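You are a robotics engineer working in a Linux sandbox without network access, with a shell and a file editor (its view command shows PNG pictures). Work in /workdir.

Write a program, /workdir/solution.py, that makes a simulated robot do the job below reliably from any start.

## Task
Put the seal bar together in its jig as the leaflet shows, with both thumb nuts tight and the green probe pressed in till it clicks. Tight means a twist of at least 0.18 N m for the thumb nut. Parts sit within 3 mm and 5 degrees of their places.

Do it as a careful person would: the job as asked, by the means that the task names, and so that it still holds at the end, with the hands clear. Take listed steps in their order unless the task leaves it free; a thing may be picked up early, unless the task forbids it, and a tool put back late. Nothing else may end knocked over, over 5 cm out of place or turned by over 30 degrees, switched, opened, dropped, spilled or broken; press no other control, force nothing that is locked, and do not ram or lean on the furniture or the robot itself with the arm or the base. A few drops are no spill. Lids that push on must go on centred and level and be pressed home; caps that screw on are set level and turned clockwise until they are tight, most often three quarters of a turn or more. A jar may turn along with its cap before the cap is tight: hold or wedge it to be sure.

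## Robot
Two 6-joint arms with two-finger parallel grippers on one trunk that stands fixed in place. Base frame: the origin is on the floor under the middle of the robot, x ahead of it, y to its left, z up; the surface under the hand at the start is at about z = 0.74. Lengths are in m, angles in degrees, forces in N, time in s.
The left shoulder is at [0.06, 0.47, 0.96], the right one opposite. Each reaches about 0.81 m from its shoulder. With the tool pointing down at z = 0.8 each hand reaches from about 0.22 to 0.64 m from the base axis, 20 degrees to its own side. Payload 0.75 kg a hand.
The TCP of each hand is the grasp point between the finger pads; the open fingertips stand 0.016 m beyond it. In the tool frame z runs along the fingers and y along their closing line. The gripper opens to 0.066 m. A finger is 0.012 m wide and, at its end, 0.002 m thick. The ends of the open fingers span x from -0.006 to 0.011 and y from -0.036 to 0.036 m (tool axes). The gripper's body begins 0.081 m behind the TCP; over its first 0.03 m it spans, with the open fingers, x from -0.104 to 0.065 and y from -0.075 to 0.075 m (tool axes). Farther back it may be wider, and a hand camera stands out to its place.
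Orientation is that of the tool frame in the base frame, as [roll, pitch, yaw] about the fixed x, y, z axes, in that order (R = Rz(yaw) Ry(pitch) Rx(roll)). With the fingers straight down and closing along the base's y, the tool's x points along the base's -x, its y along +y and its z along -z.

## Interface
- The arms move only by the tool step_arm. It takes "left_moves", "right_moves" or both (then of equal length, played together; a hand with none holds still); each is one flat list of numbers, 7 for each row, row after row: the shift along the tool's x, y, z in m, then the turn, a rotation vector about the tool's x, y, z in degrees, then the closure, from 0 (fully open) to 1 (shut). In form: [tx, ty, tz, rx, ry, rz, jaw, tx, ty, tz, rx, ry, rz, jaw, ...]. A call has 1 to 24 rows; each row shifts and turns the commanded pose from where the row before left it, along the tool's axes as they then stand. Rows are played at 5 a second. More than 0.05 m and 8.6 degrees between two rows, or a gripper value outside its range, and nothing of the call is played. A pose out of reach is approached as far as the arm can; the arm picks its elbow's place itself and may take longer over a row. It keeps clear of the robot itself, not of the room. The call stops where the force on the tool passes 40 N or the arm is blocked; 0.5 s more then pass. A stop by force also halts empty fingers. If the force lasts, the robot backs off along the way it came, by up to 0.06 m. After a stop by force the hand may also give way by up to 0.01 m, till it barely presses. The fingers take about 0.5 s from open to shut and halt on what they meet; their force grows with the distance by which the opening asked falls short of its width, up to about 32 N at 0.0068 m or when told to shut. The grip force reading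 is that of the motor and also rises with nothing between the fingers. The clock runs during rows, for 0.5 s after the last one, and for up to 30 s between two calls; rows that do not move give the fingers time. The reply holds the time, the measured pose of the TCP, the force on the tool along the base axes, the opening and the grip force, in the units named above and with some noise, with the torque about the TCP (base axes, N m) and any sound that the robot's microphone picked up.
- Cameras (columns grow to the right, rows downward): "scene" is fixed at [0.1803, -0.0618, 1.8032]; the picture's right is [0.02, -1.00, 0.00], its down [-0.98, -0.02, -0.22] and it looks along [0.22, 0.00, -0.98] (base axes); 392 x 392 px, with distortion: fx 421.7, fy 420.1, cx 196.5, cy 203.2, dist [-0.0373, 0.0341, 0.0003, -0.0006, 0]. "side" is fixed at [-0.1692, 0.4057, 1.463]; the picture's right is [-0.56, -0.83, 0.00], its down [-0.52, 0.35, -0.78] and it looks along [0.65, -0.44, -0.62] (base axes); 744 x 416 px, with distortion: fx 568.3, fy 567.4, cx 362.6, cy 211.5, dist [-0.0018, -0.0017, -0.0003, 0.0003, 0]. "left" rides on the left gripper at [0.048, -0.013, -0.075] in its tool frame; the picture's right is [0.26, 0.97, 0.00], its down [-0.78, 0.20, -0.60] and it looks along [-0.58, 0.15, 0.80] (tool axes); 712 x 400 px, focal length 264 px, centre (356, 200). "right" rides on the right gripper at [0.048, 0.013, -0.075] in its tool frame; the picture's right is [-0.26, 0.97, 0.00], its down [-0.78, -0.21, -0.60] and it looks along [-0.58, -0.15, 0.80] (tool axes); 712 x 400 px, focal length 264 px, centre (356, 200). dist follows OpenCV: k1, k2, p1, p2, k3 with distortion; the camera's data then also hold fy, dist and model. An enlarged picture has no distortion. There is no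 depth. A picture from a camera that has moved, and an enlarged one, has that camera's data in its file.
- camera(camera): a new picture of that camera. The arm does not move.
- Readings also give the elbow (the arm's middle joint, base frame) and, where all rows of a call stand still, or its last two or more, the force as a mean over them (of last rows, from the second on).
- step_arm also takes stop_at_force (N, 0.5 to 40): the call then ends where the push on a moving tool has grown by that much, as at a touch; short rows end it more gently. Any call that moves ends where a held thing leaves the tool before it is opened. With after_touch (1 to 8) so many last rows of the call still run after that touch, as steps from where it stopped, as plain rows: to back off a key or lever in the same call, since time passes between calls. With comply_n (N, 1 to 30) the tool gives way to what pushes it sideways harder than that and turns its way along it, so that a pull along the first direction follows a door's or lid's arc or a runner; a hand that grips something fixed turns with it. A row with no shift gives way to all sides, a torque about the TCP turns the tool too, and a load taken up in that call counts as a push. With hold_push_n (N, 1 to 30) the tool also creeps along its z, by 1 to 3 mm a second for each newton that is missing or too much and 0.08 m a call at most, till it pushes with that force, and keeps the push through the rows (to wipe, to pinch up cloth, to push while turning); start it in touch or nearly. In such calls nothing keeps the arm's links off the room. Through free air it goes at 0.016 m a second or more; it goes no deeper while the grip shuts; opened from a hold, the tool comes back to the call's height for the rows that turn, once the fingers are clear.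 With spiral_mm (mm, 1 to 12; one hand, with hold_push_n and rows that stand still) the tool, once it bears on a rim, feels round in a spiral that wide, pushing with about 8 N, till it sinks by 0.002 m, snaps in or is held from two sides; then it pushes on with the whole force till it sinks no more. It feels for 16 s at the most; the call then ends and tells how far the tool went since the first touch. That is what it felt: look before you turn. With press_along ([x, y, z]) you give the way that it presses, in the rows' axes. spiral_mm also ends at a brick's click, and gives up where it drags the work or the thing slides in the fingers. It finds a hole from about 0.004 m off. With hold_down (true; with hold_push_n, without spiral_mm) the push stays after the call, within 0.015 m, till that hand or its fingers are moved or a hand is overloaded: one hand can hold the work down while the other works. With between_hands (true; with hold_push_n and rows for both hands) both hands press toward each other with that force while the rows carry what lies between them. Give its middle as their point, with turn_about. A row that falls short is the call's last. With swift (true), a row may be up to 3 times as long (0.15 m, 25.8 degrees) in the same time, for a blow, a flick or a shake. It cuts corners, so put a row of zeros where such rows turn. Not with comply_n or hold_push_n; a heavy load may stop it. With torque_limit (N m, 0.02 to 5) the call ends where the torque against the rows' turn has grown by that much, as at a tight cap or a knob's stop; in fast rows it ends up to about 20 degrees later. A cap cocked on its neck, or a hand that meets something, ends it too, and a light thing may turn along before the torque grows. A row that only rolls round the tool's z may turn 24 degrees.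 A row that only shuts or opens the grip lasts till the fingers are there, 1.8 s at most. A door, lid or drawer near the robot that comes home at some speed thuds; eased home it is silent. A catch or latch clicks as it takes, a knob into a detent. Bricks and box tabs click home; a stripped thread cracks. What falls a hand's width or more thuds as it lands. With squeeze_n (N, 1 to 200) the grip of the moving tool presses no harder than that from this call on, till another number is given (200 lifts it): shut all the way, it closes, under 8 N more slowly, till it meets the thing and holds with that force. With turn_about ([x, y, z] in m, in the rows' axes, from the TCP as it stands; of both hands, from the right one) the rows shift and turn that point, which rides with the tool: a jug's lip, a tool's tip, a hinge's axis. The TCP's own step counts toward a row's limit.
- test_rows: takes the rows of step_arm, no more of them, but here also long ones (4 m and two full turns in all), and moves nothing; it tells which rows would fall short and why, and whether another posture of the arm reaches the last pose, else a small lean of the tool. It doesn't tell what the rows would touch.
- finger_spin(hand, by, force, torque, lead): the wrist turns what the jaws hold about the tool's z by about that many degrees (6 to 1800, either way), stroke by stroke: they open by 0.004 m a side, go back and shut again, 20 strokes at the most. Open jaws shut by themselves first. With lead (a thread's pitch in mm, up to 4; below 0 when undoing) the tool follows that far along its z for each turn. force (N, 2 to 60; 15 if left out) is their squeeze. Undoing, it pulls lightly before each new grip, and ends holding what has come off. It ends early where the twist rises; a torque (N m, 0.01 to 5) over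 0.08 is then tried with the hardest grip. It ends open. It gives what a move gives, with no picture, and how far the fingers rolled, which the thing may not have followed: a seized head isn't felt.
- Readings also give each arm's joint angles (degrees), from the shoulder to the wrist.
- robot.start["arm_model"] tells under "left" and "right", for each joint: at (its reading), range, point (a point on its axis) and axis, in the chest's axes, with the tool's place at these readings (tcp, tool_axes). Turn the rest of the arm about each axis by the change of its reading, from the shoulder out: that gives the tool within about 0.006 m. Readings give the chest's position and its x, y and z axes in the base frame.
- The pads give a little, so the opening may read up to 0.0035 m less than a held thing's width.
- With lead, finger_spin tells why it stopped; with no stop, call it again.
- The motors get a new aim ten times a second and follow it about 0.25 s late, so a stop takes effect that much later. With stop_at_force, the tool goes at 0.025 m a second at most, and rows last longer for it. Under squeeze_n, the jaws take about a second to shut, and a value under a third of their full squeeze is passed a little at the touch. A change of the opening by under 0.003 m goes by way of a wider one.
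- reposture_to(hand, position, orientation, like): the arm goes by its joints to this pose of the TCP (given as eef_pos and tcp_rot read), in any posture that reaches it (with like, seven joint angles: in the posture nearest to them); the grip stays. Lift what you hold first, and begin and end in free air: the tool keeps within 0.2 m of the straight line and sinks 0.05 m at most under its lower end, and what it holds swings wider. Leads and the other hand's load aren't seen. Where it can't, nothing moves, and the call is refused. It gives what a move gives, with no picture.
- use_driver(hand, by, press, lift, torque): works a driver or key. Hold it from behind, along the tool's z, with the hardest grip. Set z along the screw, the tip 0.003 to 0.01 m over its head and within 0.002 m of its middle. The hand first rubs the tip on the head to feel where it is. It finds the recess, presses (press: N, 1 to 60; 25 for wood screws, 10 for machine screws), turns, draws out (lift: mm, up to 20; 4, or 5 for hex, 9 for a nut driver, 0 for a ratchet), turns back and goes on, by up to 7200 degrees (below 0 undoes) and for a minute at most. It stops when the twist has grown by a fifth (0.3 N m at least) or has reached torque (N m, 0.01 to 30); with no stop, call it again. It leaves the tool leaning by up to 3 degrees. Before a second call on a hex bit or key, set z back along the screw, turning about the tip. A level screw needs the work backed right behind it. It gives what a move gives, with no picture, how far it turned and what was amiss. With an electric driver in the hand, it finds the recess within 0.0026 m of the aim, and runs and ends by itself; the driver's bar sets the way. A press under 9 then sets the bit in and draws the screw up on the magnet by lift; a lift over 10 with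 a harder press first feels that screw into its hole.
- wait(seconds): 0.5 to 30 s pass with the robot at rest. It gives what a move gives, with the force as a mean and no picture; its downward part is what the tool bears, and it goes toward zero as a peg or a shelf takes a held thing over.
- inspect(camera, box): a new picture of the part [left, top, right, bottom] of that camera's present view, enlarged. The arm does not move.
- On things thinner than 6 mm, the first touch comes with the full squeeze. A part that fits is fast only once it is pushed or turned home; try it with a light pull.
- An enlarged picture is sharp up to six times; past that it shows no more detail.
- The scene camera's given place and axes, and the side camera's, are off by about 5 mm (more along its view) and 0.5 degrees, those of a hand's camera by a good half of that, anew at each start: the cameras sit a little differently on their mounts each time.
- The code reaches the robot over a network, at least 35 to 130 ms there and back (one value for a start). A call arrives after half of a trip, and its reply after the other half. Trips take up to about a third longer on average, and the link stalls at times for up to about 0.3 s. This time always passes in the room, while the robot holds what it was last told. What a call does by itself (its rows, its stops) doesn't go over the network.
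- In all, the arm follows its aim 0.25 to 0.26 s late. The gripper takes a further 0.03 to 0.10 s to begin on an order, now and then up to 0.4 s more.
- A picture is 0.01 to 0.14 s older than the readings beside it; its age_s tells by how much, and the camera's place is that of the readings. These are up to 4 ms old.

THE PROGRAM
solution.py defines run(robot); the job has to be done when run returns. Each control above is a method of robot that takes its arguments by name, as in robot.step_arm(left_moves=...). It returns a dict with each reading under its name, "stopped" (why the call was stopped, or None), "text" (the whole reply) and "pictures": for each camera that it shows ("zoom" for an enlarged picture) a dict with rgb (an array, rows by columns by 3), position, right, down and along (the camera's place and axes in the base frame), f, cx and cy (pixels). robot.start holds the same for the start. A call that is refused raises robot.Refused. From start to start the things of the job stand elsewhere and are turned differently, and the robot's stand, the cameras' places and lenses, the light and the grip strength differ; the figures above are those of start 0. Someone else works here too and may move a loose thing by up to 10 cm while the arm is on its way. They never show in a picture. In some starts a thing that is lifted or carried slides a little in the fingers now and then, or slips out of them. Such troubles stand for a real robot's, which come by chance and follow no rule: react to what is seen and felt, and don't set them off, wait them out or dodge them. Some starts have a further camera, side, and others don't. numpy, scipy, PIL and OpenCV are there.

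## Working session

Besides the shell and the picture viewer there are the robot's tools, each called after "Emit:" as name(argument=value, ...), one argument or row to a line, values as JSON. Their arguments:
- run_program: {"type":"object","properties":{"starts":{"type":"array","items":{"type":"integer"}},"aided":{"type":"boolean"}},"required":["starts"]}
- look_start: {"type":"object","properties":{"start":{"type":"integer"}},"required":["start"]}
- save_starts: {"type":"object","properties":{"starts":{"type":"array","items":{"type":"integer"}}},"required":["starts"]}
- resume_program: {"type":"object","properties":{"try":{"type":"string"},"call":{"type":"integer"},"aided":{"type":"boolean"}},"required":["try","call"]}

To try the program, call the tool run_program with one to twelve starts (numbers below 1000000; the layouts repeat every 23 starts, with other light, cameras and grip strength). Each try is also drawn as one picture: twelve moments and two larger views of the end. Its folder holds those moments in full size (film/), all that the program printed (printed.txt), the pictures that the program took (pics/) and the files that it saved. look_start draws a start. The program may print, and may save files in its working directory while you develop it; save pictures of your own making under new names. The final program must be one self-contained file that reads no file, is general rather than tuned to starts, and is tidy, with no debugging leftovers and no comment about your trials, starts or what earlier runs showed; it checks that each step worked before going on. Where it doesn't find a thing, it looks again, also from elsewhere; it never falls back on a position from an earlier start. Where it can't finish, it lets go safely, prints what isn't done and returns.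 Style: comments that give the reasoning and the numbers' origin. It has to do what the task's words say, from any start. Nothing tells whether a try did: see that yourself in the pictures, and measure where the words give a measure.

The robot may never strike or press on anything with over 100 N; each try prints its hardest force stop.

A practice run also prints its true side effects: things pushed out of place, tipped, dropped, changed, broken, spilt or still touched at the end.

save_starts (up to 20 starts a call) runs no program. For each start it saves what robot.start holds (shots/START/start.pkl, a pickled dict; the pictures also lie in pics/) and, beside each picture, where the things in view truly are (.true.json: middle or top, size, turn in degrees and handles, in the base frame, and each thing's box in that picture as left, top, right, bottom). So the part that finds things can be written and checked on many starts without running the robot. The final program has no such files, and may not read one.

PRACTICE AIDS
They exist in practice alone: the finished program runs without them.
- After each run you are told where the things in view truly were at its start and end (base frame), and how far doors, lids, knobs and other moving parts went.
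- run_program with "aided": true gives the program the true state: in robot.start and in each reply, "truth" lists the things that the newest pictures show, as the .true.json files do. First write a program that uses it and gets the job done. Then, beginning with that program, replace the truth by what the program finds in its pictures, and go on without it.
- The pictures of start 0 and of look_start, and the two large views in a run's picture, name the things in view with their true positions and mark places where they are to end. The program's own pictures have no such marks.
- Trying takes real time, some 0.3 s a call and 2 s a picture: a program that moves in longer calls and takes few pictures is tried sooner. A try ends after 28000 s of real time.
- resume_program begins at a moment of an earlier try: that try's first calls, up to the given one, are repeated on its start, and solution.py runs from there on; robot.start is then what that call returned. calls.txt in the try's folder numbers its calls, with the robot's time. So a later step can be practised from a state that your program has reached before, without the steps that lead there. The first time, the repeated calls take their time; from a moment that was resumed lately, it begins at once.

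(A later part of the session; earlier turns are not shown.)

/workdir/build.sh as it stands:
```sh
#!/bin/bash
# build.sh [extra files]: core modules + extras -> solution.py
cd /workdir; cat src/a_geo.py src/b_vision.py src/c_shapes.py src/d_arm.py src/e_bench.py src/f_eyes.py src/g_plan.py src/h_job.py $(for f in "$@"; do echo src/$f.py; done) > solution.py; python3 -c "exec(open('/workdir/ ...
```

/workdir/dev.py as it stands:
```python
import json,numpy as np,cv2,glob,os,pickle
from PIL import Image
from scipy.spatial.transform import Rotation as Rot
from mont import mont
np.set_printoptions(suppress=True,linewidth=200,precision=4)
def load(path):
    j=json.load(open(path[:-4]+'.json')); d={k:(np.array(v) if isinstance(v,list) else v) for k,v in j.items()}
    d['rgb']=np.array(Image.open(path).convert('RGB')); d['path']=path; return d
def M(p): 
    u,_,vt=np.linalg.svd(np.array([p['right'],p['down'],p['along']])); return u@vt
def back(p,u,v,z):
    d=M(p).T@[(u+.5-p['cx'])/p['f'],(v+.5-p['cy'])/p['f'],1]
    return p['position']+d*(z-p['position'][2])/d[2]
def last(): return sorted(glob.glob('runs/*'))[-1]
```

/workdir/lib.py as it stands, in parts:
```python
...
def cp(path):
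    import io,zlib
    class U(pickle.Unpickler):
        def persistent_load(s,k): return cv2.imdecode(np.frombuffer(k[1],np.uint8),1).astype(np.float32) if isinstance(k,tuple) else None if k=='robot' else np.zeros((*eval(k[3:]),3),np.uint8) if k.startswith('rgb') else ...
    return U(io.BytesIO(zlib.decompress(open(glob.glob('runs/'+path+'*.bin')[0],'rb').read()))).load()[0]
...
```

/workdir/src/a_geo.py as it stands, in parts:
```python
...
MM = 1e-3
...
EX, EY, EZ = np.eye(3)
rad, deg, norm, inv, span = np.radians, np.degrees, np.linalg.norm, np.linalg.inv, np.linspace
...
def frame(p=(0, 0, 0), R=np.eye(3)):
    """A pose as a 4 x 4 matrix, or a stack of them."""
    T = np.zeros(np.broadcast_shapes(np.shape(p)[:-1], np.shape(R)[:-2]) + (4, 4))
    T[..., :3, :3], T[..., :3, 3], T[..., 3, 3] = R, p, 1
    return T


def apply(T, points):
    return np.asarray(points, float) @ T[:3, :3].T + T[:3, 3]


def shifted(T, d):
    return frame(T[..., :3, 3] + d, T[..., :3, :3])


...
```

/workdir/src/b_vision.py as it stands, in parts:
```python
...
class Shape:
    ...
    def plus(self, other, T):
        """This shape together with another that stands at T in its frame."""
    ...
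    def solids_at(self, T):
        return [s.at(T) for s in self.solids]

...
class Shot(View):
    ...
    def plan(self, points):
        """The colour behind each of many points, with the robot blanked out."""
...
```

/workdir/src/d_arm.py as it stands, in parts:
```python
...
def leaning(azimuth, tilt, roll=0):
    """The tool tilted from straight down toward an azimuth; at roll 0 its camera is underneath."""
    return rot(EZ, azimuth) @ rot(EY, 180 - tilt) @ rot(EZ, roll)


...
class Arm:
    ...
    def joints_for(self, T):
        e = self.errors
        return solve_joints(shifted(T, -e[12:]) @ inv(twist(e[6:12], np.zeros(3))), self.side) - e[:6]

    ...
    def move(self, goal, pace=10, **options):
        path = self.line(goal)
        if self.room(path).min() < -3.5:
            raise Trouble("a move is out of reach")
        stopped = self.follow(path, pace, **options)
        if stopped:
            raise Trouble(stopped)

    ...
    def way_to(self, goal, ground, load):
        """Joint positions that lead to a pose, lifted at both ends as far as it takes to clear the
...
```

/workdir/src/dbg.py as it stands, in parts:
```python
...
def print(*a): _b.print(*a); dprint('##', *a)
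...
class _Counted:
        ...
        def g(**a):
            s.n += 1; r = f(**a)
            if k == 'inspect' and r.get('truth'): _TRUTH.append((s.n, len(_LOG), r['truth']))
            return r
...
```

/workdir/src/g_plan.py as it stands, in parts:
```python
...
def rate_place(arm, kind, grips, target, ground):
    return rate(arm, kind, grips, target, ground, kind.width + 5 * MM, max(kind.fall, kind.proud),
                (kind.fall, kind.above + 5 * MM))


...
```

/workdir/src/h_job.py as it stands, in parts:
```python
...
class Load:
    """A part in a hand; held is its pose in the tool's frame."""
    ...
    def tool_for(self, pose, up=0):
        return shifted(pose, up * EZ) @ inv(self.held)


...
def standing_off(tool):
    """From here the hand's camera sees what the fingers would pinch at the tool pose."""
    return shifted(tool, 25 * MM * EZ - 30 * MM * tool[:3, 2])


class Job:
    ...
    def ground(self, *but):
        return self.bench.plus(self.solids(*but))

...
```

```bash
cd /workdir && sed -n 330,700p src/h_job.py; cat src/dbg.py src/drop.py src/dp.py src/r0.py; cat lib.py f.sh res.sh
```

```text
        self.let_go(load.arm)

    def lay_down(self):
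        """Be rid of the load: level if the grip allows it, else as it hangs in the upright hand."""
        arm, kind, held, ground = self.load.arm, self.load.kind, self.load.held, self.ground()
        places = spots(kind, self.load.pose, self.free, ground, self.bar)
        for spot in places:
            if np.isfinite(rate_place(arm, kind, inv(held)[None], spot, ground)[0][0]):
                return self.put_down(spot)
        points = np.vstack([apply(held, kind.skin), skin(fingers(arm.gap), 5)])
        for spot in places:
            tool = frame(spot[:3, 3], leaning(heading(spot[:3, 3] - shoulder(arm.side)), 10))
            tool = shifted(tool, -ground.clearance(tool, points, 1) * EZ)
            if arm.room(arm.joints_for(tool)) > 3:
                arm.travel(shifted(tool, 20 * MM * EZ), ground, points, pace=15)
                arm.sink(tool, 4)
                return self.let_go(arm)
        raise Trouble("there is no place to lay it down")

    def make_room(self):
        """Move those parts now that the growing stack would put out of the hands' reach."""
        for _ in range(len(self.unplaced)):
            self.survey()
            stack, doomed = [], [(part, self.bar @ part.kind.seats[0]) for part in self.loose if part.fallen]
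            for kind, seat in self.unplaced:
                doomed += [(part, self.bar @ seat) for part in self.loose if part.kind is kind
                           and not can_take(self.arms, kind, part.pose, self.ground(part).plus(stack))
                           and can_take(self.arms, kind, part.pose, self.ground(part))]
                stack += kind.shape.solids_at(self.bar @ seat)
            if not doomed:
                return
            self.put_down(self.pick([doomed[0][0]], doomed[0][1], direct=False))

    # -- fitting a part to the bar

    def watch(self, watcher, kind, pose):
        """Bring a free hand to where it sees a part at the bar."""
        ground, other = self.ground().plus(kind.shape.solids_at(pose)), self.other(watcher).solids()
        watcher.opening = WIDEST
        watcher.travel(self.eyes.lookout(watcher, kind.shape, pose, self.stack, self.bar, ground.plus(other)), ground, beside=other)
        watcher.relax()

    def look_at_bar(self, kind, pose):
        """Pictures of a part at the bar, from the scene camera and the hands that are out."""
        points, load = apply(pose, kind.skin), kind.shape.solids_at(pose)
        # The plate has play on the studs, so the stud or hole itself has the last word.
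        guide = self.stack.around(self.unplaced[0][1][:3, 3], 5 * MM) if kind.proud else None
        shots = []
        for arm in self.arms:
            if not self.parked(arm):
                far = norm(arm.pose[:3, 3] - pose[:3, 3]) > 0.09
                shots += self.eyes.sight(arm, self.stack, self.bar, load, points if far and guide else None, guide)[-1:]
        if not shots:
            raise Trouble("the hands' cameras do not make out the bar")
        return shots + [self.eyes.close_up("scene", points)]

    def measure(self, kind, poses, shots, doubt):
        """Measure a part at the bar, to be expected within so many mm and degrees of one of the poses."""
        fits = []
        for wider, pose in product((1, 3), poses):
            if wider == 1 or max(fit.share for fit in fits) < 0.5:
                sigma = wider * spread(doubt, doubt)
                fits.append(locate(kind.shape, pose, shots, sigma, solids=self.stack.solids_at(self.bar)))
        return best(fits)

    def measure_load(self):
        """Measure the load against the bar.  Returns by how much it is not where it was thought."""
        load = self.load
        load.arm.relax()
        self.feel_load()
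        shots = self.look_at_bar(load.kind, load.pose)
        fit, thought = self.measure(load.kind, [load.pose], shots, 1.5), load.pose
        if fit.share < 0.35:
            raise Trouble("the cameras do not make it out in the hand")
        load.held, self.at_bar = inv(load.arm.pose) @ fit.pose, fit.pose
        return norm((fit.pose - thought)[:3, 3])

    def lower(self, goal, left, enough):
        """Lower the load till it is within enough of its goal.  Where it catches on an edge it is
        lifted a little and tried again, each time to another side; the holes have 1 mm of play."""
        arm = self.load.arm
        for aside in [0 * EX, 0 * EX, *0.9 * ring(EZ, 4), *1.9 * ring(EZ, 6)]:
            aim = shifted(self.load.tool_for(goal), MM * aside)
            arm.settle(shifted(aim, (left + 2.5 * MM) * EZ), 0.5)
            left = arm.sink(aim, 3)
            self.feel_load()
            if left < enough:
                return True
            dprint('   CAUGHT', left * 1e3)
        return False

    def insert(self, target):
        """Set the load on its seat, and let go once the cameras show it there."""
        load = self.load
        arm, kind = load.arm, load.kind
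        for _ in range(3):
            goal = self.carry(target)
            self.at_bar = load.pose
            clear = target[2, 3] + kind.above - goal[2, 3]
            self.watch(self.other(arm), kind, load.pose)
            for up in (9, 4, 4, 4):
                arm.settle(load.tool_for(goal, clear + up * MM), 1)
                moved = self.measure_load()
                dprint('   over', self.misfit(kind, target, load.pose).round(1))
                if up == 4 and moved < 1.5 * MM:
                    break
            checkpoint(self, kind.name + '_over')
            lowest = max((goal - target)[2, 3], kind.proud - MM)
            goal, enough = shifted(goal, (lowest - (goal - target)[2, 3]) * EZ), max(kind.proud, kind.fall) + 2.5 * MM - lowest
            if self.lower(goal, target[2, 3] + kind.above - goal[2, 3], enough):
                # Studs and holes guide the others.  A heater falls free, and has 1 mm of play lengthwise.
                for _ in range(4 if kind is HEATER else 1):
                    self.measure_load()
                    miss = self.misfit(kind, target, load.pose)
                    dprint('   before release', miss.round(1))
                    bounds = (1.5, 0.6, 12, 2, 2, 1.2) if kind is HEATER else (3, 3, (lowest + enough) / MM + 2, 6, 6, 3)
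                    if (abs(miss) < bounds).all():
                        return self.let_go(arm)
                    if kind is HEATER:
                        arm.settle(load.tool_for(goal, (load.pose - goal)[2, 3] + MM), 0.5)
            arm.move(shifted(arm.pose, (target[2, 3] + kind.above + 12 * MM - load.pose[2, 3]) * EZ), 5)
            self.park(self.other(arm))
            self.look_at_load()
        raise Trouble("it does not go on")

    def on_seat(self, kind, target, pose):
        """Only its height tells that a part is off its stud, for sideways one view may err by 3 mm."""
        bounds = (2, 5, 4.5, 4, 4, 1.8) if kind is HEATER else (4.5, 4.5, kind.proud / 2 / MM + 3.5, 4, 4, 3)
        return (abs(self.misfit(kind, shifted(target, kind.proud / 2 * EZ), pose)) < bounds).all()

    def seated(self, kind, target):
        """Measure a part that no hand holds.  Returns its pose if it is on its seat, where it may
        still stand proud.  Before it is given up, it is looked at from two more sides."""
        expected = [shifted(target, up * EZ) for up in {kind.proud, 0}]
        for look in range(3):
            out = [arm for arm in self.arms if not self.parked(arm)]
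            if look or len(out) < 2:
                far = max(out, key=lambda arm: norm((arm.pose - target)[:3, 3]), default=self.arms[int(target[1, 3] < 0)])
                self.watch(self.other(far) if len(out) == 1 else far, kind, expected[0])
            shots = self.look_at_bar(kind, shifted(target, kind.proud / 2 * EZ))
            fit = self.measure(kind, expected, shots, 2)
            dprint('SEATED', kind.name, self.misfit(kind, target, fit.pose).round(1), round(fit.share, 2))
            if fit.share > 0.42 and self.on_seat(kind, target, fit.pose):
                return fit.pose
            fit = best([fit, self.measure(kind, [self.at_bar], shots, 3)])
            if fit.share > 0.55 and look:
                break
        self.at_bar, self.standing = None, []
        self.hints.append(fit.pose)
        raise Trouble("it is not on its seat")

    def fetch(self, kind):
        """Bring a part to a seat, by way of the bench where one grip will not do.  One that has
        fallen goes first, and stays where it is if it has fallen into a seat."""
        for _ in range(5):
            self.in_work = kind
            self.survey()
            self.look_round(kind)
            parts = [part for part in self.loose if part.kind is kind]
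            if not parts:
                raise Trouble("it is not in view")
            for part, (k, (other, seat)) in product(parts, enumerate(self.unplaced)):
                if other is kind and self.on_seat(kind, self.bar @ seat, part.pose):
                    self.unplaced.insert(0, self.unplaced.pop(k))
                    self.loose.remove(part)
                    self.at_bar = part.pose
                    return
            target = self.bar @ self.unplaced[0][1]
            destination = self.pick([part for part in parts if part.fallen] or parts, target)
            if destination is target:
                return self.insert(target)
            self.put_down(destination)
        raise Trouble("no grip gets it to the bar")

    def fit_next(self):
        """Put the next part on the bar, and work on it till the cameras show it all the way down."""
        if self.at_bar is None:
            self.fetch(self.unplaced[0][0])
        kind, seat = self.unplaced[0]
        target = self.bar @ seat
        worked = not kind.proud
        for _ in range(5):
            pose = self.seated(kind, target)
            miss = self.misfit(kind, target, pose)
            if worked and miss[2] + (90 * abs(rad(miss[3])) if kind is HEATER else 0) < 2.2:
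                self.stack, self.standing, self.at_bar = self.stack.plus(kind.shape, seat), [], None
                del self.unplaced[0]
                return
            self.standing = kind.shape.solids_at(pose if kind is HEATER else shifted(target, miss[2] * MM * EZ))
            checkpoint(self, kind.name + '_standing')
            if kind is HEATER:
                self.draw_in(pose, miss[1])
            elif kind is NUT:
                self.tighten(target)
            else:
                self.press(shifted(target, miss[2] * MM * EZ), kind)
            self.standing, worked = [], True
        raise Trouble("it does not go all the way down")

    # -- turning and pressing home

    def touch(self, point):
        """Set shut fingertips on a point on top of the standing part."""
        ground = self.ground()
        arm, tool = plan_press(self.arms, point, ground)
        self.park(self.other(arm))
        arm.opening = 0
        arm.travel(shifted(tool, 25 * MM * EZ), ground)
        self.eyes.sight(arm, self.stack, self.bar, self.standing)
        arm.settle(shifted(tool, 5 * MM * EZ), 1)
        arm.sink(shifted(tool, -4 * MM * EZ), 2)
        return arm, tool

    def draw_in(self, pose, miss):
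        """A heater that misses its seat lengthwise by 1 mm has its ceramic end high; a fingertip draws it in."""
        arm, _ = self.touch(apply(pose, [0, 0.014, 0]) + 6.25 * MM * EZ)
        arm.move(shifted(arm.pose, -(miss + 2 * np.sign(miss)) * MM * self.bar[:3, 1] - 5 * MM * EZ), 1, free=False)
        arm.move(shifted(arm.pose, 30 * MM * EZ), 5)

    def feel_twist(self, arm, path):
        """Turn the nut slowly, 4 degrees at a time, and return the greatest twist that it bore.
        The same steps with open fingers show the joints' own friction.  The fingers open while
        still wound up, for a hand that springs back would undo the nut."""
        readings = []
        for opening in (STROKE_OPENING, 0):
            arm.retrace(path)
            arm.follow(path[1:2], 25)
            arm.grip(opening, 4)
            readings.append([])
            for k, q in enumerate(path[2:12]):
                arm.follow([q], 25, free=False)
                readings[-1].append(arm.twist - (readings[0][k] if opening == 0 else 0))
                if opening == 0 and readings[1][-1] > 0.36:
                    break
        dprint('   twist', np.round(readings[0], 2), np.round(readings[1], 2))
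        arm.grip(STROKE_OPENING, 4)
        return max(readings[1])

    def tighten(self, target):
        """Run a nut down its six turns of 1 mm, stroke by stroke, till it bears 0.27 N m:
        the 0.18 asked for and twice the readings' scatter."""
        ground = self.ground()
        arm, tools = plan_stroke(self.arms, target, ground)
        dprint('STROKE', arm.name, len(tools) * 4, deg(arm.joints_for(tools[[0, -1]])).round().tolist())
        self.park(self.other(arm))
        arm.opening = STROKE_OPENING
        for tool in tools[-1], tools[0]:
            arm.travel(shifted(tool, 30 * MM * EZ), ground)
            self.eyes.sight(arm, self.stack, self.bar, self.standing)
        arm.move(shifted(tools[0], 2 * MM * EZ), 5)
        arm.settle(tools[0], 1.5)
        path, turns = arm.joints_for(tools), 0
        while True:
            arm.grip(0)
            if not -4.5 * MM < arm.gap - NUT.width < 2 * MM:
                raise Trouble("the fingers missed the nut")
            dprint('      from', show(tools[0], arm.pose))
            # Friction lets the hand stray 5 mm upward, which would lift a nut whose thread has not yet taken.
            stopped = arm.follow(path[1:], 25, free=False, bear=4 if turns < 1.5 else 0, torque_limit=0.3)
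            turns += 4 * arm.index_on(path) / 360
            dprint('   stroke', round(turns, 2), arm.twist, arm.gap, show(tools[-1], arm.pose), bool(stopped))
            arm.grip(STROKE_OPENING)
            if (stopped or turns > 6.5) and self.feel_twist(arm, path) > 0.27:
                return self.let_go(arm)
            if turns > 9:
                raise Trouble("the nut does not get tight")
            turns += 0.1 * bool(stopped)
            arm.retrace(path)

    def press(self, pose, kind):
        """Press a part down from above.  The probe snaps home at about 10 N; in the pinch it
        would swivel and jam."""
        arm, tool = self.touch(np.r_[pose[:2, 3], apply(pose, kind.skin)[:, 2].max()] + (kind is not PROBE) * 0.015 * pose[:3, 1])
        arm.heard = ""
        while arm.upthrust < (32 if kind is PROBE and "snap" not in arm.heard else 16) and arm.pose[2, 3] > tool[2, 3] - 25 * MM:
            if arm.push(tool, 1.5) or deg(abs(arm.aim - arm.q).max()) > 9:
                break
            dprint('   push', show(tool, arm.pose), arm.upthrust)
        arm.move(shifted(tool, 25 * MM * EZ), 5)

    # -- the whole

    def withdraw(self):
        """Lay down what a hand holds, and take both hands away."""
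        load = self.load
        if load and load.arm.gap > load.kind.width - 4.5 * MM:
            if self.at_bar is not None:
                top = (self.bar @ self.unplaced[0][1])[2, 3] + load.kind.above + 12 * MM
                load.arm.move(shifted(load.arm.pose, max(0, top - load.pose[2, 3]) * EZ), 5)
                self.at_bar = None
            self.park(self.other(load.arm))
            self.lay_down()
        self.load = None
        for arm in self.arms:
            if arm.pose[2, 3] < TABLE + 0.14:
                self.let_go(arm)
        self.park(*self.arms)

    def attempt(self, name, step, tries=8):
        self.in_work, self.hints, self.earlier = None, [], None
        for self.mishaps in range(tries):
            try:
                if self.mishaps:
                    self.withdraw()
                step()
                return True
            except (Trouble, self.robot.Refused) as trouble:
                print(f"While {name}: {trouble}")
                checkpoint(self, 'trouble')
        return False

    def work(self):
        going = self.attempt("finding the parts", self.begin) and self.attempt("making room", self.make_room)
        while going and self.unplaced:
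            checkpoint(self, 'left%d' % len(self.unplaced))
            going = self.attempt("fitting the " + self.unplaced[0][0].name, self.fit_next)
        self.attempt("taking the hands away", self.withdraw)
        print("The seal bar is put together." if going else "Not fitted: " + ", ".join(kind.name for kind, _ in self.unplaced))


def run(robot):
    Job(robot).work()

# ---- development only
import pickle, time as _time
def show(A, B): return (offset(A, B) * [1e3, 1e3, 1e3, 57.3, 57.3, 57.3]).round(1)
_LOG = []
import builtins as _b
_OUT = open('dbg.txt', 'w')
def dprint(*a): _b.print(*a, file=_OUT); _OUT.flush()
def print(*a): _b.print(*a); dprint('##', *a)
_shot0 = Eyes.shot
def _shot(self, camera, box=None):
    s = _shot0(self, camera, box); s.index = len(_LOG); s.camera = camera
    _LOG.append(dict(camera=camera, pose=s.pose.copy(), tint=self.tint[camera], screens=[(x.corners, x.planes) for x in s.screens], fits=[],
                     arms={n: (a.pose, a.q, a.gap, a.mount, a.errors) for n, a in self.arms.items()}))
    return s
Eyes.shot = _shot
_locate0 = locate
def _name(shape):
    if len(shape.edges) > len(BAR.edges): return 'BAR'
    for k, v in globals().items():
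        if v is shape or getattr(v, 'shape', None) is shape: return k
    return '?'
def locate(shape, T, shots, sigma, pivot=None, solids=()):
    f = _locate0(shape, T, shots, sigma, pivot, solids)
    o = offset(T, f.pose)
    dprint('   fit', _name(shape), [(s.camera, s.index) for s in shots], f.found, round(f.share, 2), 'moved', (o[:3] * 1e3).round(1), deg(o[3:]).round(1),
          'sd', (np.sqrt(np.diag(f.cov)) * [1e3, 1e3, 1e3, 57, 57, 57]).round(1))
    for s in shots: _LOG[s.index]['fits'].append(dict(name=_name(shape), T0=T, T=f.pose, sigma=sigma, pivot=pivot, pose=s.pose.copy(), share=f.share, group=[x.index for x in shots],
                                                      solids=[(x.corners, x.planes) for x in solids]))
    return f
_CALLS = []; _TRUTH = []
_play0 = Arm.play
def _play(self, aims, **k):
    q0 = self.q; r = _play0(self, aims, **k)
    _CALLS.append(dict(name=self.name, q0=q0, aim=self.aim, q=self.q, edges=np.array([self.lead(self.q,-np.ones(6)),self.lead(self.q,np.ones(6))]), pose=self.pose, n=len(aims), text=self.reply['text'], stopped=r))
    if r: dprint('   STOP', self.name, r)
    odd = [l for l in self.reply['text'].split('\n') if not l.startswith(('left', 'right', 'chest', 'clock', 'stop'))]
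    if odd: dprint('   REPLY', self.reply['clock'], odd)
    return r
Arm.play = _play
np.set_printoptions(suppress=True, linewidth=200, precision=4)
import io, zlib, base64
def _shared(): return {k: v for k, v in globals().items() if isinstance(v, (Kind, Shape))}
class _Counted:
    def __init__(s, robot, n=0): s._r, s.n, s.start = robot, n, robot.start; s.Refused = robot.Refused
    def __getattr__(s, k):
        f = getattr(s._r, k)
        def g(**a):
            s.n += 1; r = f(**a)
            if k == 'inspect' and r.get('truth'): _TRUTH.append((s.n, len(_LOG), r['truth']))
            return r
        return g
def checkpoint(job, label, extra=None):
    ids = {id(v): k for k, v in _shared().items()}; robot = job.eyes.robot; ids[id(robot)] = 'robot'
    class P(pickle.Pickler):
        def persistent_id(s, o):
            if id(o) in ids: return ids[id(o)]
            if isinstance(o, type) and globals().get(o.__name__) is o and o.__name__ in ('Job', 'Arm', 'Eyes', 'Relief', 'Part', 'Shape', 'Solid', 'Move', 'Load'): return o.__name__
            if isinstance(o, np.ndarray) and o.dtype == np.uint8 and o.ndim == 3: return 'rgb%d,%d' % o.shape[:2]
            if isinstance(o, np.ndarray) and o.dtype == np.float32 and o.ndim == 3: return ('jpg', cv2.imencode('.jpg', o.astype(np.uint8), [1, 97])[1].tobytes())
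    job.bench.grown = {}
    f = io.BytesIO(); P(f).dump((job, extra, robot.n)); open('cp_%s_%d.bin' % (label, robot.n), 'wb').write(zlib.compress(f.getvalue()))
    dprint('CHECKPOINT', label, robot.n, 'clock', max(a.reply['clock'] for a in job.arms))
def restore(robot):
    class U(pickle.Unpickler):
        def persistent_load(s, k): return cv2.imdecode(np.frombuffer(k[1], np.uint8), 1).astype(np.float32) if isinstance(k, tuple) else robot if k == 'robot' else np.zeros((*eval(k[3:]), 3), np.uint8) if k.startswith('rgb') else globals()[k]
    job, extra, robot.n = U(io.BytesIO(zlib.decompress(base64.b64decode(STATE)))).load()
    return job, extra
_run0 = run
def run(robot):
    robot = _Counted(robot)
    try: _run0(robot)
    except Exception:
        import traceback; print(traceback.format_exc()[-400:])
    finally: pickle.dump((_LOG, _CALLS), open('log.pkl', 'wb')); pickle.dump(_TRUTH, open('truth.pkl', 'wb'))

# ---- development only: forced drops
_carry0 = Job.carry
_DROP = dict(p=None, arm=None, rng=None)
def _carry(self, target):
    if _DROP['p'] is None:
        key = int(abs(sum(self.eyes.robot.start['left_joint angles'])) * 10)
        _DROP['rng'] = np.random.default_rng(key + DROP_SEED); _DROP['p'] = DROP_P if key % 12 < DROP_SHARE else 0
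        dprint('DROPS', _DROP['p'])
    if _DROP['rng'].random() < _DROP['p'] * (1 if self.mishaps == 0 else 0.25): _DROP['arm'], _DROP['width'] = self.load.arm, self.load.kind.width
    try: return _carry0(self, target)
    finally: _DROP['arm'] = None
Job.carry = _carry
_play1 = Arm.play
def _drop_play(self, aims, **k):
    if _DROP['arm'] is not self: return _play1(self, aims, **k)
    _DROP['arm'] = None
    aims = self.divided([self.aim, *aims], 45, 8)[1:]; n = len(aims)
    aims = aims[:int(_DROP['rng'].random() ** 0.8 * n) + 3]; first = max(0, len(aims) - 24); m = len(aims)
    if first: _play1(self, aims[:first])
    aims = aims[first:]
    poses = links(np.vstack([self.aim, aims]), self.side)[2]; steps = inv(poses[:-1]) @ poses[1:]
    jaw = np.ones(len(steps)); jaw[-3:] = max(0, 1 - (_DROP['width'] + 7 * MM) / WIDEST)
    rows = np.c_[steps[:, :3, 3], Rotation.from_matrix(steps[:, :3, :3]).as_rotvec(degrees=True), jaw]
    self.read(self.robot.step_arm(**{self.name + '_moves': rows.ravel().tolist()})); self.aim = aims[-1]
    _play1(self, np.array([self.aim] * 4))
    dprint('DROPPED at', m, 'of', n, self.pose[:3, 3] * 1e3, self.gap)
    return 'forced drop'
Arm.play = _drop_play
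DROP_SEED, DROP_P, DROP_SHARE = 0, 0.6, 8

def run(robot):
    job, x = restore(robot)
    job.begin = job.make_room = lambda: None
    job.work()
from dev import *
for f in ('a_geo','b_vision','c_shapes','d_arm','e_bench','f_eyes','g_plan','h_job'):
    if os.path.exists(f'/workdir/src/{f}.py'): exec(open(f'/workdir/src/{f}.py').read())
def campose(p): return frame(p['position'],M(p).T)
def overlay(shot,items,solids=(),im=None,col=(255,0,0)):
    im=shot.rgb.astype(np.uint8).copy() if im is None else im
    for shape,T in items:
        e=shape.outline(apply(inv(T),shot.pose[:3,3])); P=apply(T,e[:,:3]); P=P[shot.sees(P,list(solids)+shape.solids_at(T))]
        for u in shot.pixels(P)[0]: cv2.circle(im,tuple(np.round(u*16).astype(int)),13,col,-1,cv2.LINE_AA,4)
    return im
def wire(shot,solids,im=None,col=(0,255,0)):
    im=shot.rgb.astype(np.uint8).copy() if im is None else im
    for s in solids:
        uv,z=shot.pixels(s.corners)
        if (z>.005).all(): cv2.polylines(im,[cv2.convexHull(np.clip(uv,-5000,5000).round().astype(np.int32))],True,col,1,cv2.LINE_AA)
    return im
def mount(s):
    R=np.array([[-.2542*s,.9672,0],[-.7766,-.2032*s,-.5963],[-.5764,-.1527*s,.8028]]);u,_,vt=np.linalg.svd(R)
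    return frame([.0489-.0035,.0121*s,-.0744],(u@vt).T)
def shape_of(n):
    v=globals()[n]; return getattr(v,'shape',v)
class Run:
    def __init__(s,d):
        d='runs/'+d
        s.d=d; s.log,s.calls=pickle.load(open(d+'/log.pkl','rb')); s.files=sorted(glob.glob(d+'/pics/*_zoom.png'),key=lambda f:int(os.path.basename(f).split('_')[0]))[-len(s.log):]
    def shot(s,i,pose=None):
        l=s.log[i]; x=Shot(load(s.files[i]),l['pose'] if pose is None else pose,l['tint']); x.screens=[Solid(*c) for c in l['screens']]; return x
    def show(s,i,screens=False):
        l=s.log[i]; x=s.shot(i); im=x.rgb.astype(np.uint8).copy()
        for f in l['fits']:
            x.pose=f['pose']
            if f['name']!='?': im=overlay(x,[(shape_of(f['name']),f['T'])],[Solid(*c) for c in f['solids']],im)
        if screens: im=wire(x,[c.at(x.pose) for c in x.screens],im)
        cv2.putText(im,str(i),(3,14),0,.5,(255,255,0)); return im
def cp(path):
    import io,zlib
    class U(pickle.Unpickler):
        def persistent_load(s,k): return cv2.imdecode(np.frombuffer(k[1],np.uint8),1).astype(np.float32) if isinstance(k,tuple) else None if k=='robot' else np.zeros((*eval(k[3:]),3),np.uint8) if k.startswith('rgb') else globals()[k]
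    return U(io.BytesIO(zlib.decompress(open(glob.glob('runs/'+path+'*.bin')[0],'rb').read()))).load()[0]
def dprint(*a): print(*a)
def relief_im(g,c,half=150,scale=3):
    i,j=cells(np.array(c)); h=g.heights[max(0,i-half):i+half,max(0,j-half):j+half]
    im=cv2.applyColorMap(np.clip((h-TABLE)/.06*255,0,255).astype(np.uint8),cv2.COLORMAP_JET)[...,::-1]
    return cv2.resize(np.ascontiguousarray(im[::-1,::-1]),None,fx=scale,fy=scale,interpolation=0)
#!/bin/bash
grep -v "fit \|sink\|stroke \|push\|SURVEY\|TIPS\|REPLY.*stops so far\|  from " runs/$1/dbg.txt | cut -c1-${2:-150}
#!/bin/bash
# res.sh CHECKPOINT.bin experiment : build a solution.py that resumes from a checkpoint
cd /workdir; echo "STATE='$(base64 -w0 $1)'" > src/state.py; ./build.sh state $2 dbg
```

```bash
cd /workdir && mkdir -p bak/unused && mv src/drop.py src/dp.py bak/unused/ && cp -r src bak/src_1515 && ./build.sh dbg; cat k2.py; ls runs | tail -30; ls runs/023_start19/*.bin
```

```text
from lib import *
import sys,time
class FakeArm(Arm):
    def __init__(s,name): s.name=name; s.side=1 if name=='right' else -1; s.errors=np.zeros(15)
arms=[FakeArm('left'),FakeArm('right')]
K={x.name:x for x in(HEATER,CLAMP,PLATE,NUT,PROBE)}
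def layout(k):
    log,_=pickle.load(open(f'runs/{"011" if k<10 else "012"}_start{k}/log.pkl','rb')); bar=log[4]['fits'][0]['T']
    loose,rack=pickle.load(open(f'v/lay{k}.pkl','rb'))
    base=Relief(np.full(GRID.shape[:2],TABLE,np.float32)).plus([DECK,box((bar[0,3]*1e3+135,900),(bar[1,3]*1e3-210,bar[1,3]*1e3+210),(700,1010))])
    return bar,[(K[n],T) for n,T in loose],rack,base
sol=lambda L:[s for kind,T in L for s in kind.shape.solids_at(T)]
if __name__=='__main__':
  for k in map(int,sys.argv[1:]):
    bar,loose,rack,base=layout(k); print('==',k,bar[:2,3].round(3))
    full=BAR
    for kind in (HEATER,CLAMP,PLATE,NUT):
        for s in kind.seats: full=full.plus(kind.shape,s)
    for item in loose:
        kind,T=item; out=f'{kind.name} rel {((T-bar)[:3,3]*1e3).round()} yaw {heading(T[:3,1]):.0f} tilt {deg(np.arccos(T[2,2])):.0f}'
        for stack in (BAR,full):
            g=base.plus(stack.solids_at(bar)+RACK.solids_at(rack)+sol([l for l in loose if l is not item]))
            for a in arms:
                m=[rate(a,kind,kind.grips,T,g,min(WIDEST,kind.width+sp*MM),kind.shallower)[0] for sp in (12,6)]
                out+=f' | {a.name[0]} '+'/'.join(str(np.isfinite(x).sum()) for x in m)
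        print('  ',out)
015_start11
015_start16
015_start6
016_start1
016_start11
016_start16
016_start6
017_start1
018_start1
019_start1
020_start1
021_start1
022_start0
022_start10
022_start11
022_start19
022_start3
022_start6
023_start0
023_start1
023_start10
023_start11
023_start12
023_start19
023_start2
023_start4
023_start5
023_start7
023_start8
023_start9
runs/023_start19/cp_heater_over_115.bin
runs/023_start19/cp_heater_over_180.bin
runs/023_start19/cp_heater_over_243.bin
runs/023_start19/cp_heater_over_307.bin
runs/023_start19/cp_heater_over_415.bin
runs/023_start19/cp_heater_over_520.bin
runs/023_start19/cp_left7_73.bin
runs/023_start19/cp_trouble_115.bin
runs/023_start19/cp_trouble_180.bin
runs/023_start19/cp_trouble_243.bin
runs/023_start19/cp_trouble_307.bin
runs/023_start19/cp_trouble_352.bin
runs/023_start19/cp_trouble_415.bin
runs/023_start19/cp_trouble_463.bin
runs/023_start19/cp_trouble_520.bin
```

```bash
cd /workdir && cat > n1.py <<'EOF'
from lib import *
import sys,time
def dprint(*a): pass
for f in sorted(glob.glob('runs/02[23]_start*/cp_left*.bin')):
    name=f[5:-4]
    try: job=cp(name)
    except Exception as e: print(name,'load',e); continue
    for p in job.loose: p.fallen=False
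    kind,seat=job.unplaced[0]; target=job.bar@seat
    parts=[p for p in job.loose if p.kind is kind]
    if not parts: print(name,'no parts'); continue
    t=time.time()
    try: move,part=job.plan(parts,target,True)
    except Trouble as e: print(name,e); continue
    t1=time.time()-t; arm=move.arm; out=[]
    park=frame((0.27,-0.47*arm.side,1.03),leaning(0,0))
    arm.q=arm.joints_for(park); arm.opening=move.opening
    t=time.time()
    w=arm.way_to(standing_off(move.pick),job.ground(),()); out.append(w and len(w))
    arm.q=arm.joints_for(shifted(move.pick,25*MM*EZ)); arm.opening=0
    load=Load(arm,kind,inv(move.pick)@part.pose); job.loose.remove(part); g=job.ground()
    marks,tools=rate_place(arm,kind,inv(load.held)[None],move.target,g); goal=tools[0]@load.held
    up=move.target[2,3]+kind.above+12*MM-goal[2,3]
    w=arm.way_to(load.tool_for(goal,up),g,apply(load.held,kind.skin)); out.append(w and len(w))
    arm.q=arm.joints_for(standing_off(load.tool_for(goal))); arm.opening=kind.width+8*MM
    w=arm.way_to(park,g.plus(kind.shape.solids_at(move.target)),()); out.append(w and len(w))
    print(name,kind.name,arm.name,'direct' if move.target is target else 'detour',out,round(t1,1),round(time.time()-t,1),flush=True)
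EOF
timeout 550 python3 n1.py
```

```text
023_start0/cp_left7_123 heater left direct [1, 2, 1] 1.9 0.3
023_start1/cp_left7_73 heater left direct [1, 3, 1] 1.2 0.3
023_start10/cp_left1_955 probe right direct [1, 3, 1] 0.2 0.4
023_start10/cp_left2_674 nut right direct [1, 2, 1] 0.2 0.3
023_start10/cp_left3_405 nut left direct [1, 2, 1] 0.8 0.5
023_start10/cp_left4_336 plate left direct [1, 3, 1] 0.3 0.4
023_start10/cp_left5_202 clamp left direct [1, 2, 1] 0.3 0.4
023_start10/cp_left6_131 heater left direct [1, 3, 1] 1.2 0.3
023_start10/cp_left7_72 heater left direct [1, 2, 1] 2.2 0.3
023_start11/cp_left1_1168 probe right direct [1, 3, 1] 0.2 0.7
023_start11/cp_left2_722 nut left direct [1, 3, 1] 0.2 0.6
023_start11/cp_left3_441 nut right direct [1, 3, 1] 0.5 0.6
023_start11/cp_left4_361 plate left direct [1, 2, 1] 0.3 0.4
023_start11/cp_left5_287 clamp left direct [1, 3, 1] 0.3 1.0
023_start11/cp_left6_206 heater left direct [1, 3, 1] 1.3 0.4
023_start11/cp_left7_98 heater left direct [1, 3, 1] 2.3 0.4
023_start12/cp_left1_904 probe right direct [1, 3, 1] 0.2 0.6
023_start12/cp_left2_591 nut right direct [1, 2, 1] 0.4 0.4
023_start12/cp_left3_397 nut left direct [1, 3, 1] 0.4 0.5
023_start12/cp_left4_301 plate right detour [1, 3, 1] 3.8 1.0
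023_start12/cp_left5_225 clamp left direct [1, 3, 1] 0.3 0.6
023_start12/cp_left6_154 heater left direct [1, 3, 1] 1.3 0.4
023_start12/cp_left7_72 heater left direct [1, 3, 1] 2.1 0.5
023_start19/cp_left7_73 heater left direct [1, 2, 1] 1.6 0.3
023_start4/cp_left1_1988 probe right direct [1, 2, 1] 0.2 0.4
023_start4/cp_left2_1581 nut right direct [1, 2, 1] 0.2 0.3
023_start4/cp_left3_1227 nut right direct [1, 3, 1] 0.5 0.4
023_start4/cp_left4_1118 plate right direct [1, 3, 1] 0.2 0.7
023_start4/cp_left5_960 clamp left direct [1, 3, 1] 0.3 2.4
023_start4/cp_left6_673 heater left direct [1, 3, 1] 1.1 0.9
023_start4/cp_left7_72 heater left direct [1, 2, 1] 1.9 0.3
023_start5/cp_left7_71 heater left detour [1, 3, 1] 24.3 0.3
023_start7/cp_left5_726 clamp left detour [1, 1, 1] 3.3 0.3
023_start7/cp_left6_314 heater left direct [1, 3, 1] 1.3 0.4
023_start7/cp_left7_72 heater left direct [1, 3, 1] 1.9 0.3
023_start8/cp_left7_73 heater left direct [1, 3, 1] 1.4 0.3
023_start9/cp_left1_1467 probe right direct [1, 2, 1] 0.2 0.5
023_start9/cp_left2_1150 nut right direct [1, 3, 1] 0.3 0.4
023_start9/cp_left3_735 nut right direct [1, 3, 1] 0.5 0.9
023_start9/cp_left4_591 plate right direct [2, 3, 1] 0.3 1.0
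023_start9/cp_left5_434 clamp left direct [1, 3, 1] 0.3 2.3
023_start9/cp_left6_288 heater left direct [1, 3, 1] 1.2 0.4
023_start9/cp_left7_74 heater left direct [1, 3, 1] 1.8 0.3
```

Emit:
run_program(
  starts=[0,8,19,1,5,7],
  aided=true,
)

```text
start 0: the program ran to its end; ended at 2695 s after 1703 calls; force stops 0; side effects: none; picture: runs/024_start0/film.png
truly, at the start (base frame, m): cartridge heater middle [0.519, 0.24, 0.76], turned -90.0 degrees; cartridge heater middle [0.573, 0.24, 0.76], turned -90.0 degrees; heater clamp middle [0.365, 0.161, 0.748], turned 90.0 degrees; insulating plate middle [0.452, -0.414, 0.752], turned 1.0 degrees; thumb nut middle [0.601, -0.049, 0.749], turned 179.0 degrees; thumb nut middle [0.355, -0.15, 0.749], turned 122.0 degrees; temperature probe middle [0.501, -0.273, 0.749], turned 144.0 degrees; seal bar middle [0.525, -0.05, 0.778], turned -90.0 degrees
truly, at the end (base frame, m): cartridge heater middle [0.542, -0.05, 0.768], turned -90.0 degrees; cartridge heater middle [0.51, -0.05, 0.768], turned -90.0 degrees; heater clamp middle [0.526, -0.035, 0.776], turned 90.0 degrees; insulating plate middle [0.526, -0.035, 0.789], turned -90.0 degrees; thumb nut middle [0.526, 0.017, 0.803], turned 153.0 degrees; thumb nut middle [0.525, -0.087, 0.803], turned 131.0 degrees; temperature probe middle [0.525, -0.036, 0.794], turned 86.0 degrees
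While fitting the heater: it does not go on
While fitting the plate: the right hand has met something
While fitting the probe: the right hand has met something
While taking the hands away: the right hand has met something
The seal bar is put together.

start 8: the program ran to its end; ended at 2164 s after 1127 calls; force stops 0; side effects: none; picture: runs/024_start8/film.png
truly, at the start (base frame, m): cartridge heater middle [0.569, 0.29, 0.76], turned -90.0 degrees; cartridge heater middle [0.623, 0.29, 0.76], turned -90.0 degrees; heater clamp middle [0.425, -0.051, 0.748], turned -47.0 degrees; insulating plate middle [0.382, -0.236, 0.745], turned 100.0 degrees; thumb nut middle [0.698, -0.223, 0.749], turned -28.0 degrees; thumb nut middle [0.668, -0.105, 0.749], turned 74.0 degrees; temperature probe middle [0.521, -0.306, 0.749], turned 26.0 degrees; seal bar middle [0.575, 0.0, 0.778], turned -90.0 degrees
truly, at the end (base frame, m): cartridge heater middle [0.59, -0.001, 0.768], turned -90.0 degrees; cartridge heater middle [0.558, -0.002, 0.768], turned -90.0 degrees; heater clamp middle [0.574, 0.014, 0.776], turned -90.0 degrees; insulating plate middle [0.575, 0.014, 0.789], turned 90.0 degrees; thumb nut middle [0.574, 0.066, 0.803], turned -16.0 degrees; thumb nut middle [0.574, -0.038, 0.803], turned 11.0 degrees; temperature probe middle [0.574, 0.014, 0.794], turned 108.0 degrees
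While fitting the plate: the left hand has met something
While fitting the nut: the left hand has met something
While fitting the nut: it cannot be set down as it is held
While fitting the nut: it is no longer where it was
The seal bar is put together.

start 19: the program ran to its end; ended at 1969 s after 1038 calls; force stops 0; side effects: none; picture: runs/024_start19/film.png
truly, at the start (base frame, m): cartridge heater middle [0.569, 0.34, 0.76], turned -90.0 degrees; cartridge heater middle [0.623, 0.34, 0.76], turned -90.0 degrees; heater clamp middle [0.432, 0.065, 0.748], turned -50.0 degrees; insulating plate middle [0.422, -0.232, 0.755], turned 98.0 degrees; thumb nut middle [0.561, -0.167, 0.749], turned -149.0 degrees; thumb nut middle [0.342, -0.115, 0.749], turned 10.0 degrees; temperature probe middle [0.484, -0.083, 0.749], turned 30.0 degrees; seal bar middle [0.575, 0.05, 0.778], turned -90.0 degrees; leaflet middle [0.797, -0.038, 0.873], turned -92.0 degrees
truly, at the end (base frame, m): cartridge heater middle [0.59, 0.05, 0.768], turned -90.0 degrees; cartridge heater middle [0.558, 0.05, 0.768], turned -90.0 degrees; heater clamp middle [0.574, 0.065, 0.776], turned -90.0 degrees; insulating plate middle [0.574, 0.065, 0.789], turned -90.0 degrees; thumb nut middle [0.574, 0.013, 0.803], turned 110.0 degrees; thumb nut middle [0.574, 0.117, 0.803], turned -80.0 degrees; temperature probe middle [0.574, 0.065, 0.794], turned 119.0 degrees
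While fitting the plate: stopped in row 3 (right hand): the held thing left the tool; the commanded pose is now the measured one
The seal bar is put together.

start 1: the program ran to its end; ended at 2574 s after 1365 calls; force stops 0; side effects: none; picture: runs/024_start1/film.png
truly, at the start (base frame, m): cartridge heater middle [0.569, 0.29, 0.76], turned -90.0 degrees; cartridge heater middle [0.623, 0.29, 0.76], turned -90.0 degrees; heater clamp middle [0.443, 0.107, 0.748], turned 111.0 degrees; insulating plate middle [0.441, -0.333, 0.754], turned -106.0 degrees; thumb nut middle [0.411, -0.133, 0.749], turned -170.0 degrees; thumb nut middle [0.563, -0.249, 0.749], turned -174.0 degrees; temperature probe middle [0.492, -0.113, 0.749], turned -143.0 degrees; seal bar middle [0.575, 0.0, 0.778], turned -90.0 degrees
truly, at the end (base frame, m): cartridge heater middle [0.591, -0.001, 0.768], turned -90.0 degrees; cartridge heater middle [0.559, -0.002, 0.768], turned -90.0 degrees; heater clamp middle [0.574, 0.015, 0.776], turned 90.0 degrees; insulating plate middle [0.575, 0.014, 0.789], turned 91.0 degrees; thumb nut middle [0.574, 0.066, 0.803], turned 126.0 degrees; thumb nut middle [0.575, -0.038, 0.803], turned 99.0 degrees; temperature probe middle [0.574, 0.014, 0.794], turned 50.0 degrees
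While fitting the heater: it cannot be set down as it is held
While fitting the heater: it cannot be set down as it is held
While fitting the heater: it is no longer where it was
While fitting the clamp: it cannot be set down as it is held
While fitting the clamp: stopped in row 7 (left hand): the held thing left the tool; the commanded pose is now the measured one
While fitting the plate: it cannot be set down as it is held
While fitting the probe: the right hand has met something
While fitting the probe: it is not on its seat
While fitting the probe: the right hand has met something
While fitting the probe: the right hand has met something
While taking the hands away: the right hand has met something
The seal bar is put together.

start 5: the program ran to its end; ended at 2350 s after 1357 calls; force stops 0; side effects: none; picture: runs/024_start5/film.png
truly, at the start (base frame, m): cartridge heater middle [0.569, 0.24, 0.76], turned -90.0 degrees; cartridge heater middle [0.623, 0.24, 0.76], turned -90.0 degrees; heater clamp middle [0.425, 0.166, 0.748], turned -134.0 degrees; insulating plate middle [0.435, -0.252, 0.754], turned -119.0 degrees; thumb nut middle [0.405, -0.125, 0.749], turned -6.0 degrees; thumb nut middle [0.672, -0.418, 0.749], turned 179.0 degrees; temperature probe middle [0.539, -0.297, 0.749], turned -148.0 degrees; seal bar middle [0.575, -0.05, 0.778], turned -90.0 degrees
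truly, at the end (base frame, m): cartridge heater middle [0.591, -0.051, 0.768], turned -90.0 degrees; cartridge heater middle [0.559, -0.051, 0.768], turned -90.0 degrees; heater clamp middle [0.575, -0.036, 0.776], turned -90.0 degrees; insulating plate middle [0.575, -0.036, 0.789], turned -90.0 degrees; thumb nut middle [0.575, 0.016, 0.803], turned -22.0 degrees; thumb nut middle [0.575, -0.088, 0.803], turned -132.0 degrees; temperature probe middle [0.575, -0.036, 0.794], turned 74.0 degrees
While fitting the heater: it is no longer where it was
While fitting the heater: it cannot be set down as it is held
While fitting the probe: the right hand has met something
The seal bar is put together.

start 7: the program ran to its end; ended at 2724 s after 1805 calls; force stops 0; side effects: none; picture: runs/024_start7/film.png
truly, at the start (base frame, m): cartridge heater middle [0.519, 0.24, 0.76], turned -90.0 degrees; cartridge heater middle [0.573, 0.24, 0.76], turned -90.0 degrees; heater clamp middle [0.378, 0.092, 0.748], turned 145.0 degrees; insulating plate middle [0.383, -0.255, 0.754], turned 22.0 degrees; thumb nut middle [0.559, -0.249, 0.749], turned -136.0 degrees; thumb nut middle [0.502, -0.321, 0.749], turned 119.0 degrees; temperature probe middle [0.611, -0.044, 0.749], turned 135.0 degrees; seal bar middle [0.525, -0.05, 0.778], turned -90.0 degrees
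truly, at the end (base frame, m): cartridge heater middle [0.541, -0.051, 0.768], turned -90.0 degrees; cartridge heater middle [0.509, -0.051, 0.768], turned -90.0 degrees; heater clamp middle [0.525, -0.036, 0.776], turned -90.0 degrees; insulating plate middle [0.525, -0.036, 0.789], turned 90.0 degrees; thumb nut middle [0.525, -0.088, 0.803], turned 178.0 degrees; thumb nut middle [0.525, 0.016, 0.803], turned -179.0 degrees; temperature probe middle [0.595, -0.033, 0.749], turned 135.0 degrees
While fitting the heater: it does not go on
While fitting the plate: stopped in row 11 (right hand): the held thing left the tool; the commanded pose is now the measured one
While fitting the probe: the right hand has met something
While fitting the probe: stopped in row 3 (right hand): the held thing left the tool; the commanded pose is now the measured one
While fitting the probe: no hand can take it
While fitting the probe: the right hand has met something
While fitting the probe: the right hand has met something
While fitting the probe: the right hand has met something
While fitting the probe: no hand can take it
While fitting the probe: no hand can take it
Not fitted: probe
```

```bash
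cd /workdir && ./f.sh 024_start7 170 | tail -60
```

```text
   gap 0.0264 held [-8.0921 -0.3398 19.22  ]
   place mark [18.6606] raised 0.0
   over [-2.   1.5 23.8 -0.4  0.2  0. ]
   over [-1.2  1.7 15.9 -0.2 -0.  -0. ]
CHECKPOINT nut_over 1203 clock 1441.7
   before release [ 0.2  0.4  5.5  0.5 -0.1 -0. ]
SEATED nut [0.  0.3 5.5 0.5 0.5 0. ] 0.86
CHECKPOINT nut_standing 1232 clock 1469.4
STROKE left 120 [[-53.0, 66.0, 33.0, 34.0, 70.0, -77.0], [-34.0, 65.0, 35.0, -37.0, 68.0, 77.0]]
   STOP left stopped in row 3 (left hand): the torque grew by the amount asked; the commanded pose is now the measured one
   twist [0.09 0.1  0.06 0.   0.09 0.06 0.05 0.05 0.07 0.08] [0.32 0.28 0.26 0.45]
SEATED nut [-0.2 -0.7 -0.2 -0.3  0.5  0. ] 0.71
CHECKPOINT left2 1390 clock 1938.2
MOVE nut right 37 direct [  27.   47.   76.   -9.   48. -155.] [-0.0016  0.      0.0207  1.    ]
   at pick [ 0.1  1.2 -0.4  0.1  0.1 -0.1] -1.0
   gap 0.0264 held [-2.6842  1.2248 20.1936]
   place mark [18.3895] raised 0.0
   over [-0.9  1.8 23.4  0.6  0.   0. ]
   over [ 0.6  3.5 19.7  0.8 -0.3 -0. ]
CHECKPOINT nut_over 1435 clock 2003.1
   CAUGHT 8.374096429269562
   CAUGHT 8.206057483345353
   CAUGHT 8.10775644179229
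   CAUGHT 8.284066495174658
   CAUGHT 8.306435919261279
   CAUGHT 8.310408225188915
   CAUGHT 8.199728207831214
   CAUGHT 8.132161097679225
   before release [-0.5 -0.4  5.8  0.3 -0.  -0. ]
SEATED nut [-0.4 -0.8  5.9  0.3  0.1 -0. ] 0.71
CHECKPOINT nut_standing 1547 clock 2119.0
STROKE right 156 [[33.0, 66.0, 29.0, 19.0, 84.0, -89.0], [46.0, 64.0, 32.0, -21.0, 84.0, 80.0]]
   STOP right stopped in row 5 (right hand): the torque grew by the amount asked; the commanded pose is now the measured one
   twist [0.11 0.08 0.08 0.09 0.08 0.09 0.08 0.08 0.09 0.11] [0.17 0.27 0.43]
SEATED nut [-0.1 -0.5  0.1  0.  -0.6  0. ] 0.66
CHECKPOINT left1 1681 clock 2519.8
## While fitting the probe: the right hand has met something
CHECKPOINT trouble 1685 clock 2534.7
MOVE probe right 10 direct [ 30.  67.  43.  34.  49. 146.] [-0.0033  0.0081  0.0138  1.    ]
   at pick [ 5.7 -3.6  7.4  0.4 -0.9 -1. ] 0.5
   gap 0.0142 held [-7.231  -2.2999 23.1617]
   STOP right stopped in row 3 (right hand): the held thing left the tool; the commanded pose is now the measured one
## While fitting the probe: stopped in row 3 (right hand): the held thing left the tool; the commanded pose is now the measured one
CHECKPOINT trouble 1706 clock 2559.9
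EXAMINED probe 0.83 342 [579.7674 -23.7907 748.9717] [-0.71 -0.7   0.  ] [0. 0. 1.]
## While fitting the probe: no hand can take it
CHECKPOINT trouble 1726 clock 2598.8
## While fitting the probe: the right hand has met something
CHECKPOINT trouble 1742 clock 2624.9
## While fitting the probe: the right hand has met something
CHECKPOINT trouble 1758 clock 2649.5
## While fitting the probe: the right hand has met something
CHECKPOINT trouble 1774 clock 2673.8
EXAMINED probe 0.84 345 [579.7282 -23.9085 748.5255] [-0.71 -0.7   0.  ] [0.01 0.   1.  ]
## While fitting the probe: no hand can take it
CHECKPOINT trouble 1789 clock 2697.7
EXAMINED probe 0.85 351 [579.7836 -23.8441 748.7371] [-0.71 -0.7   0.01] [0.   0.01 1.  ]
## While fitting the probe: no hand can take it
CHECKPOINT trouble 1805 clock 2723.7
## Not fitted: probe
```

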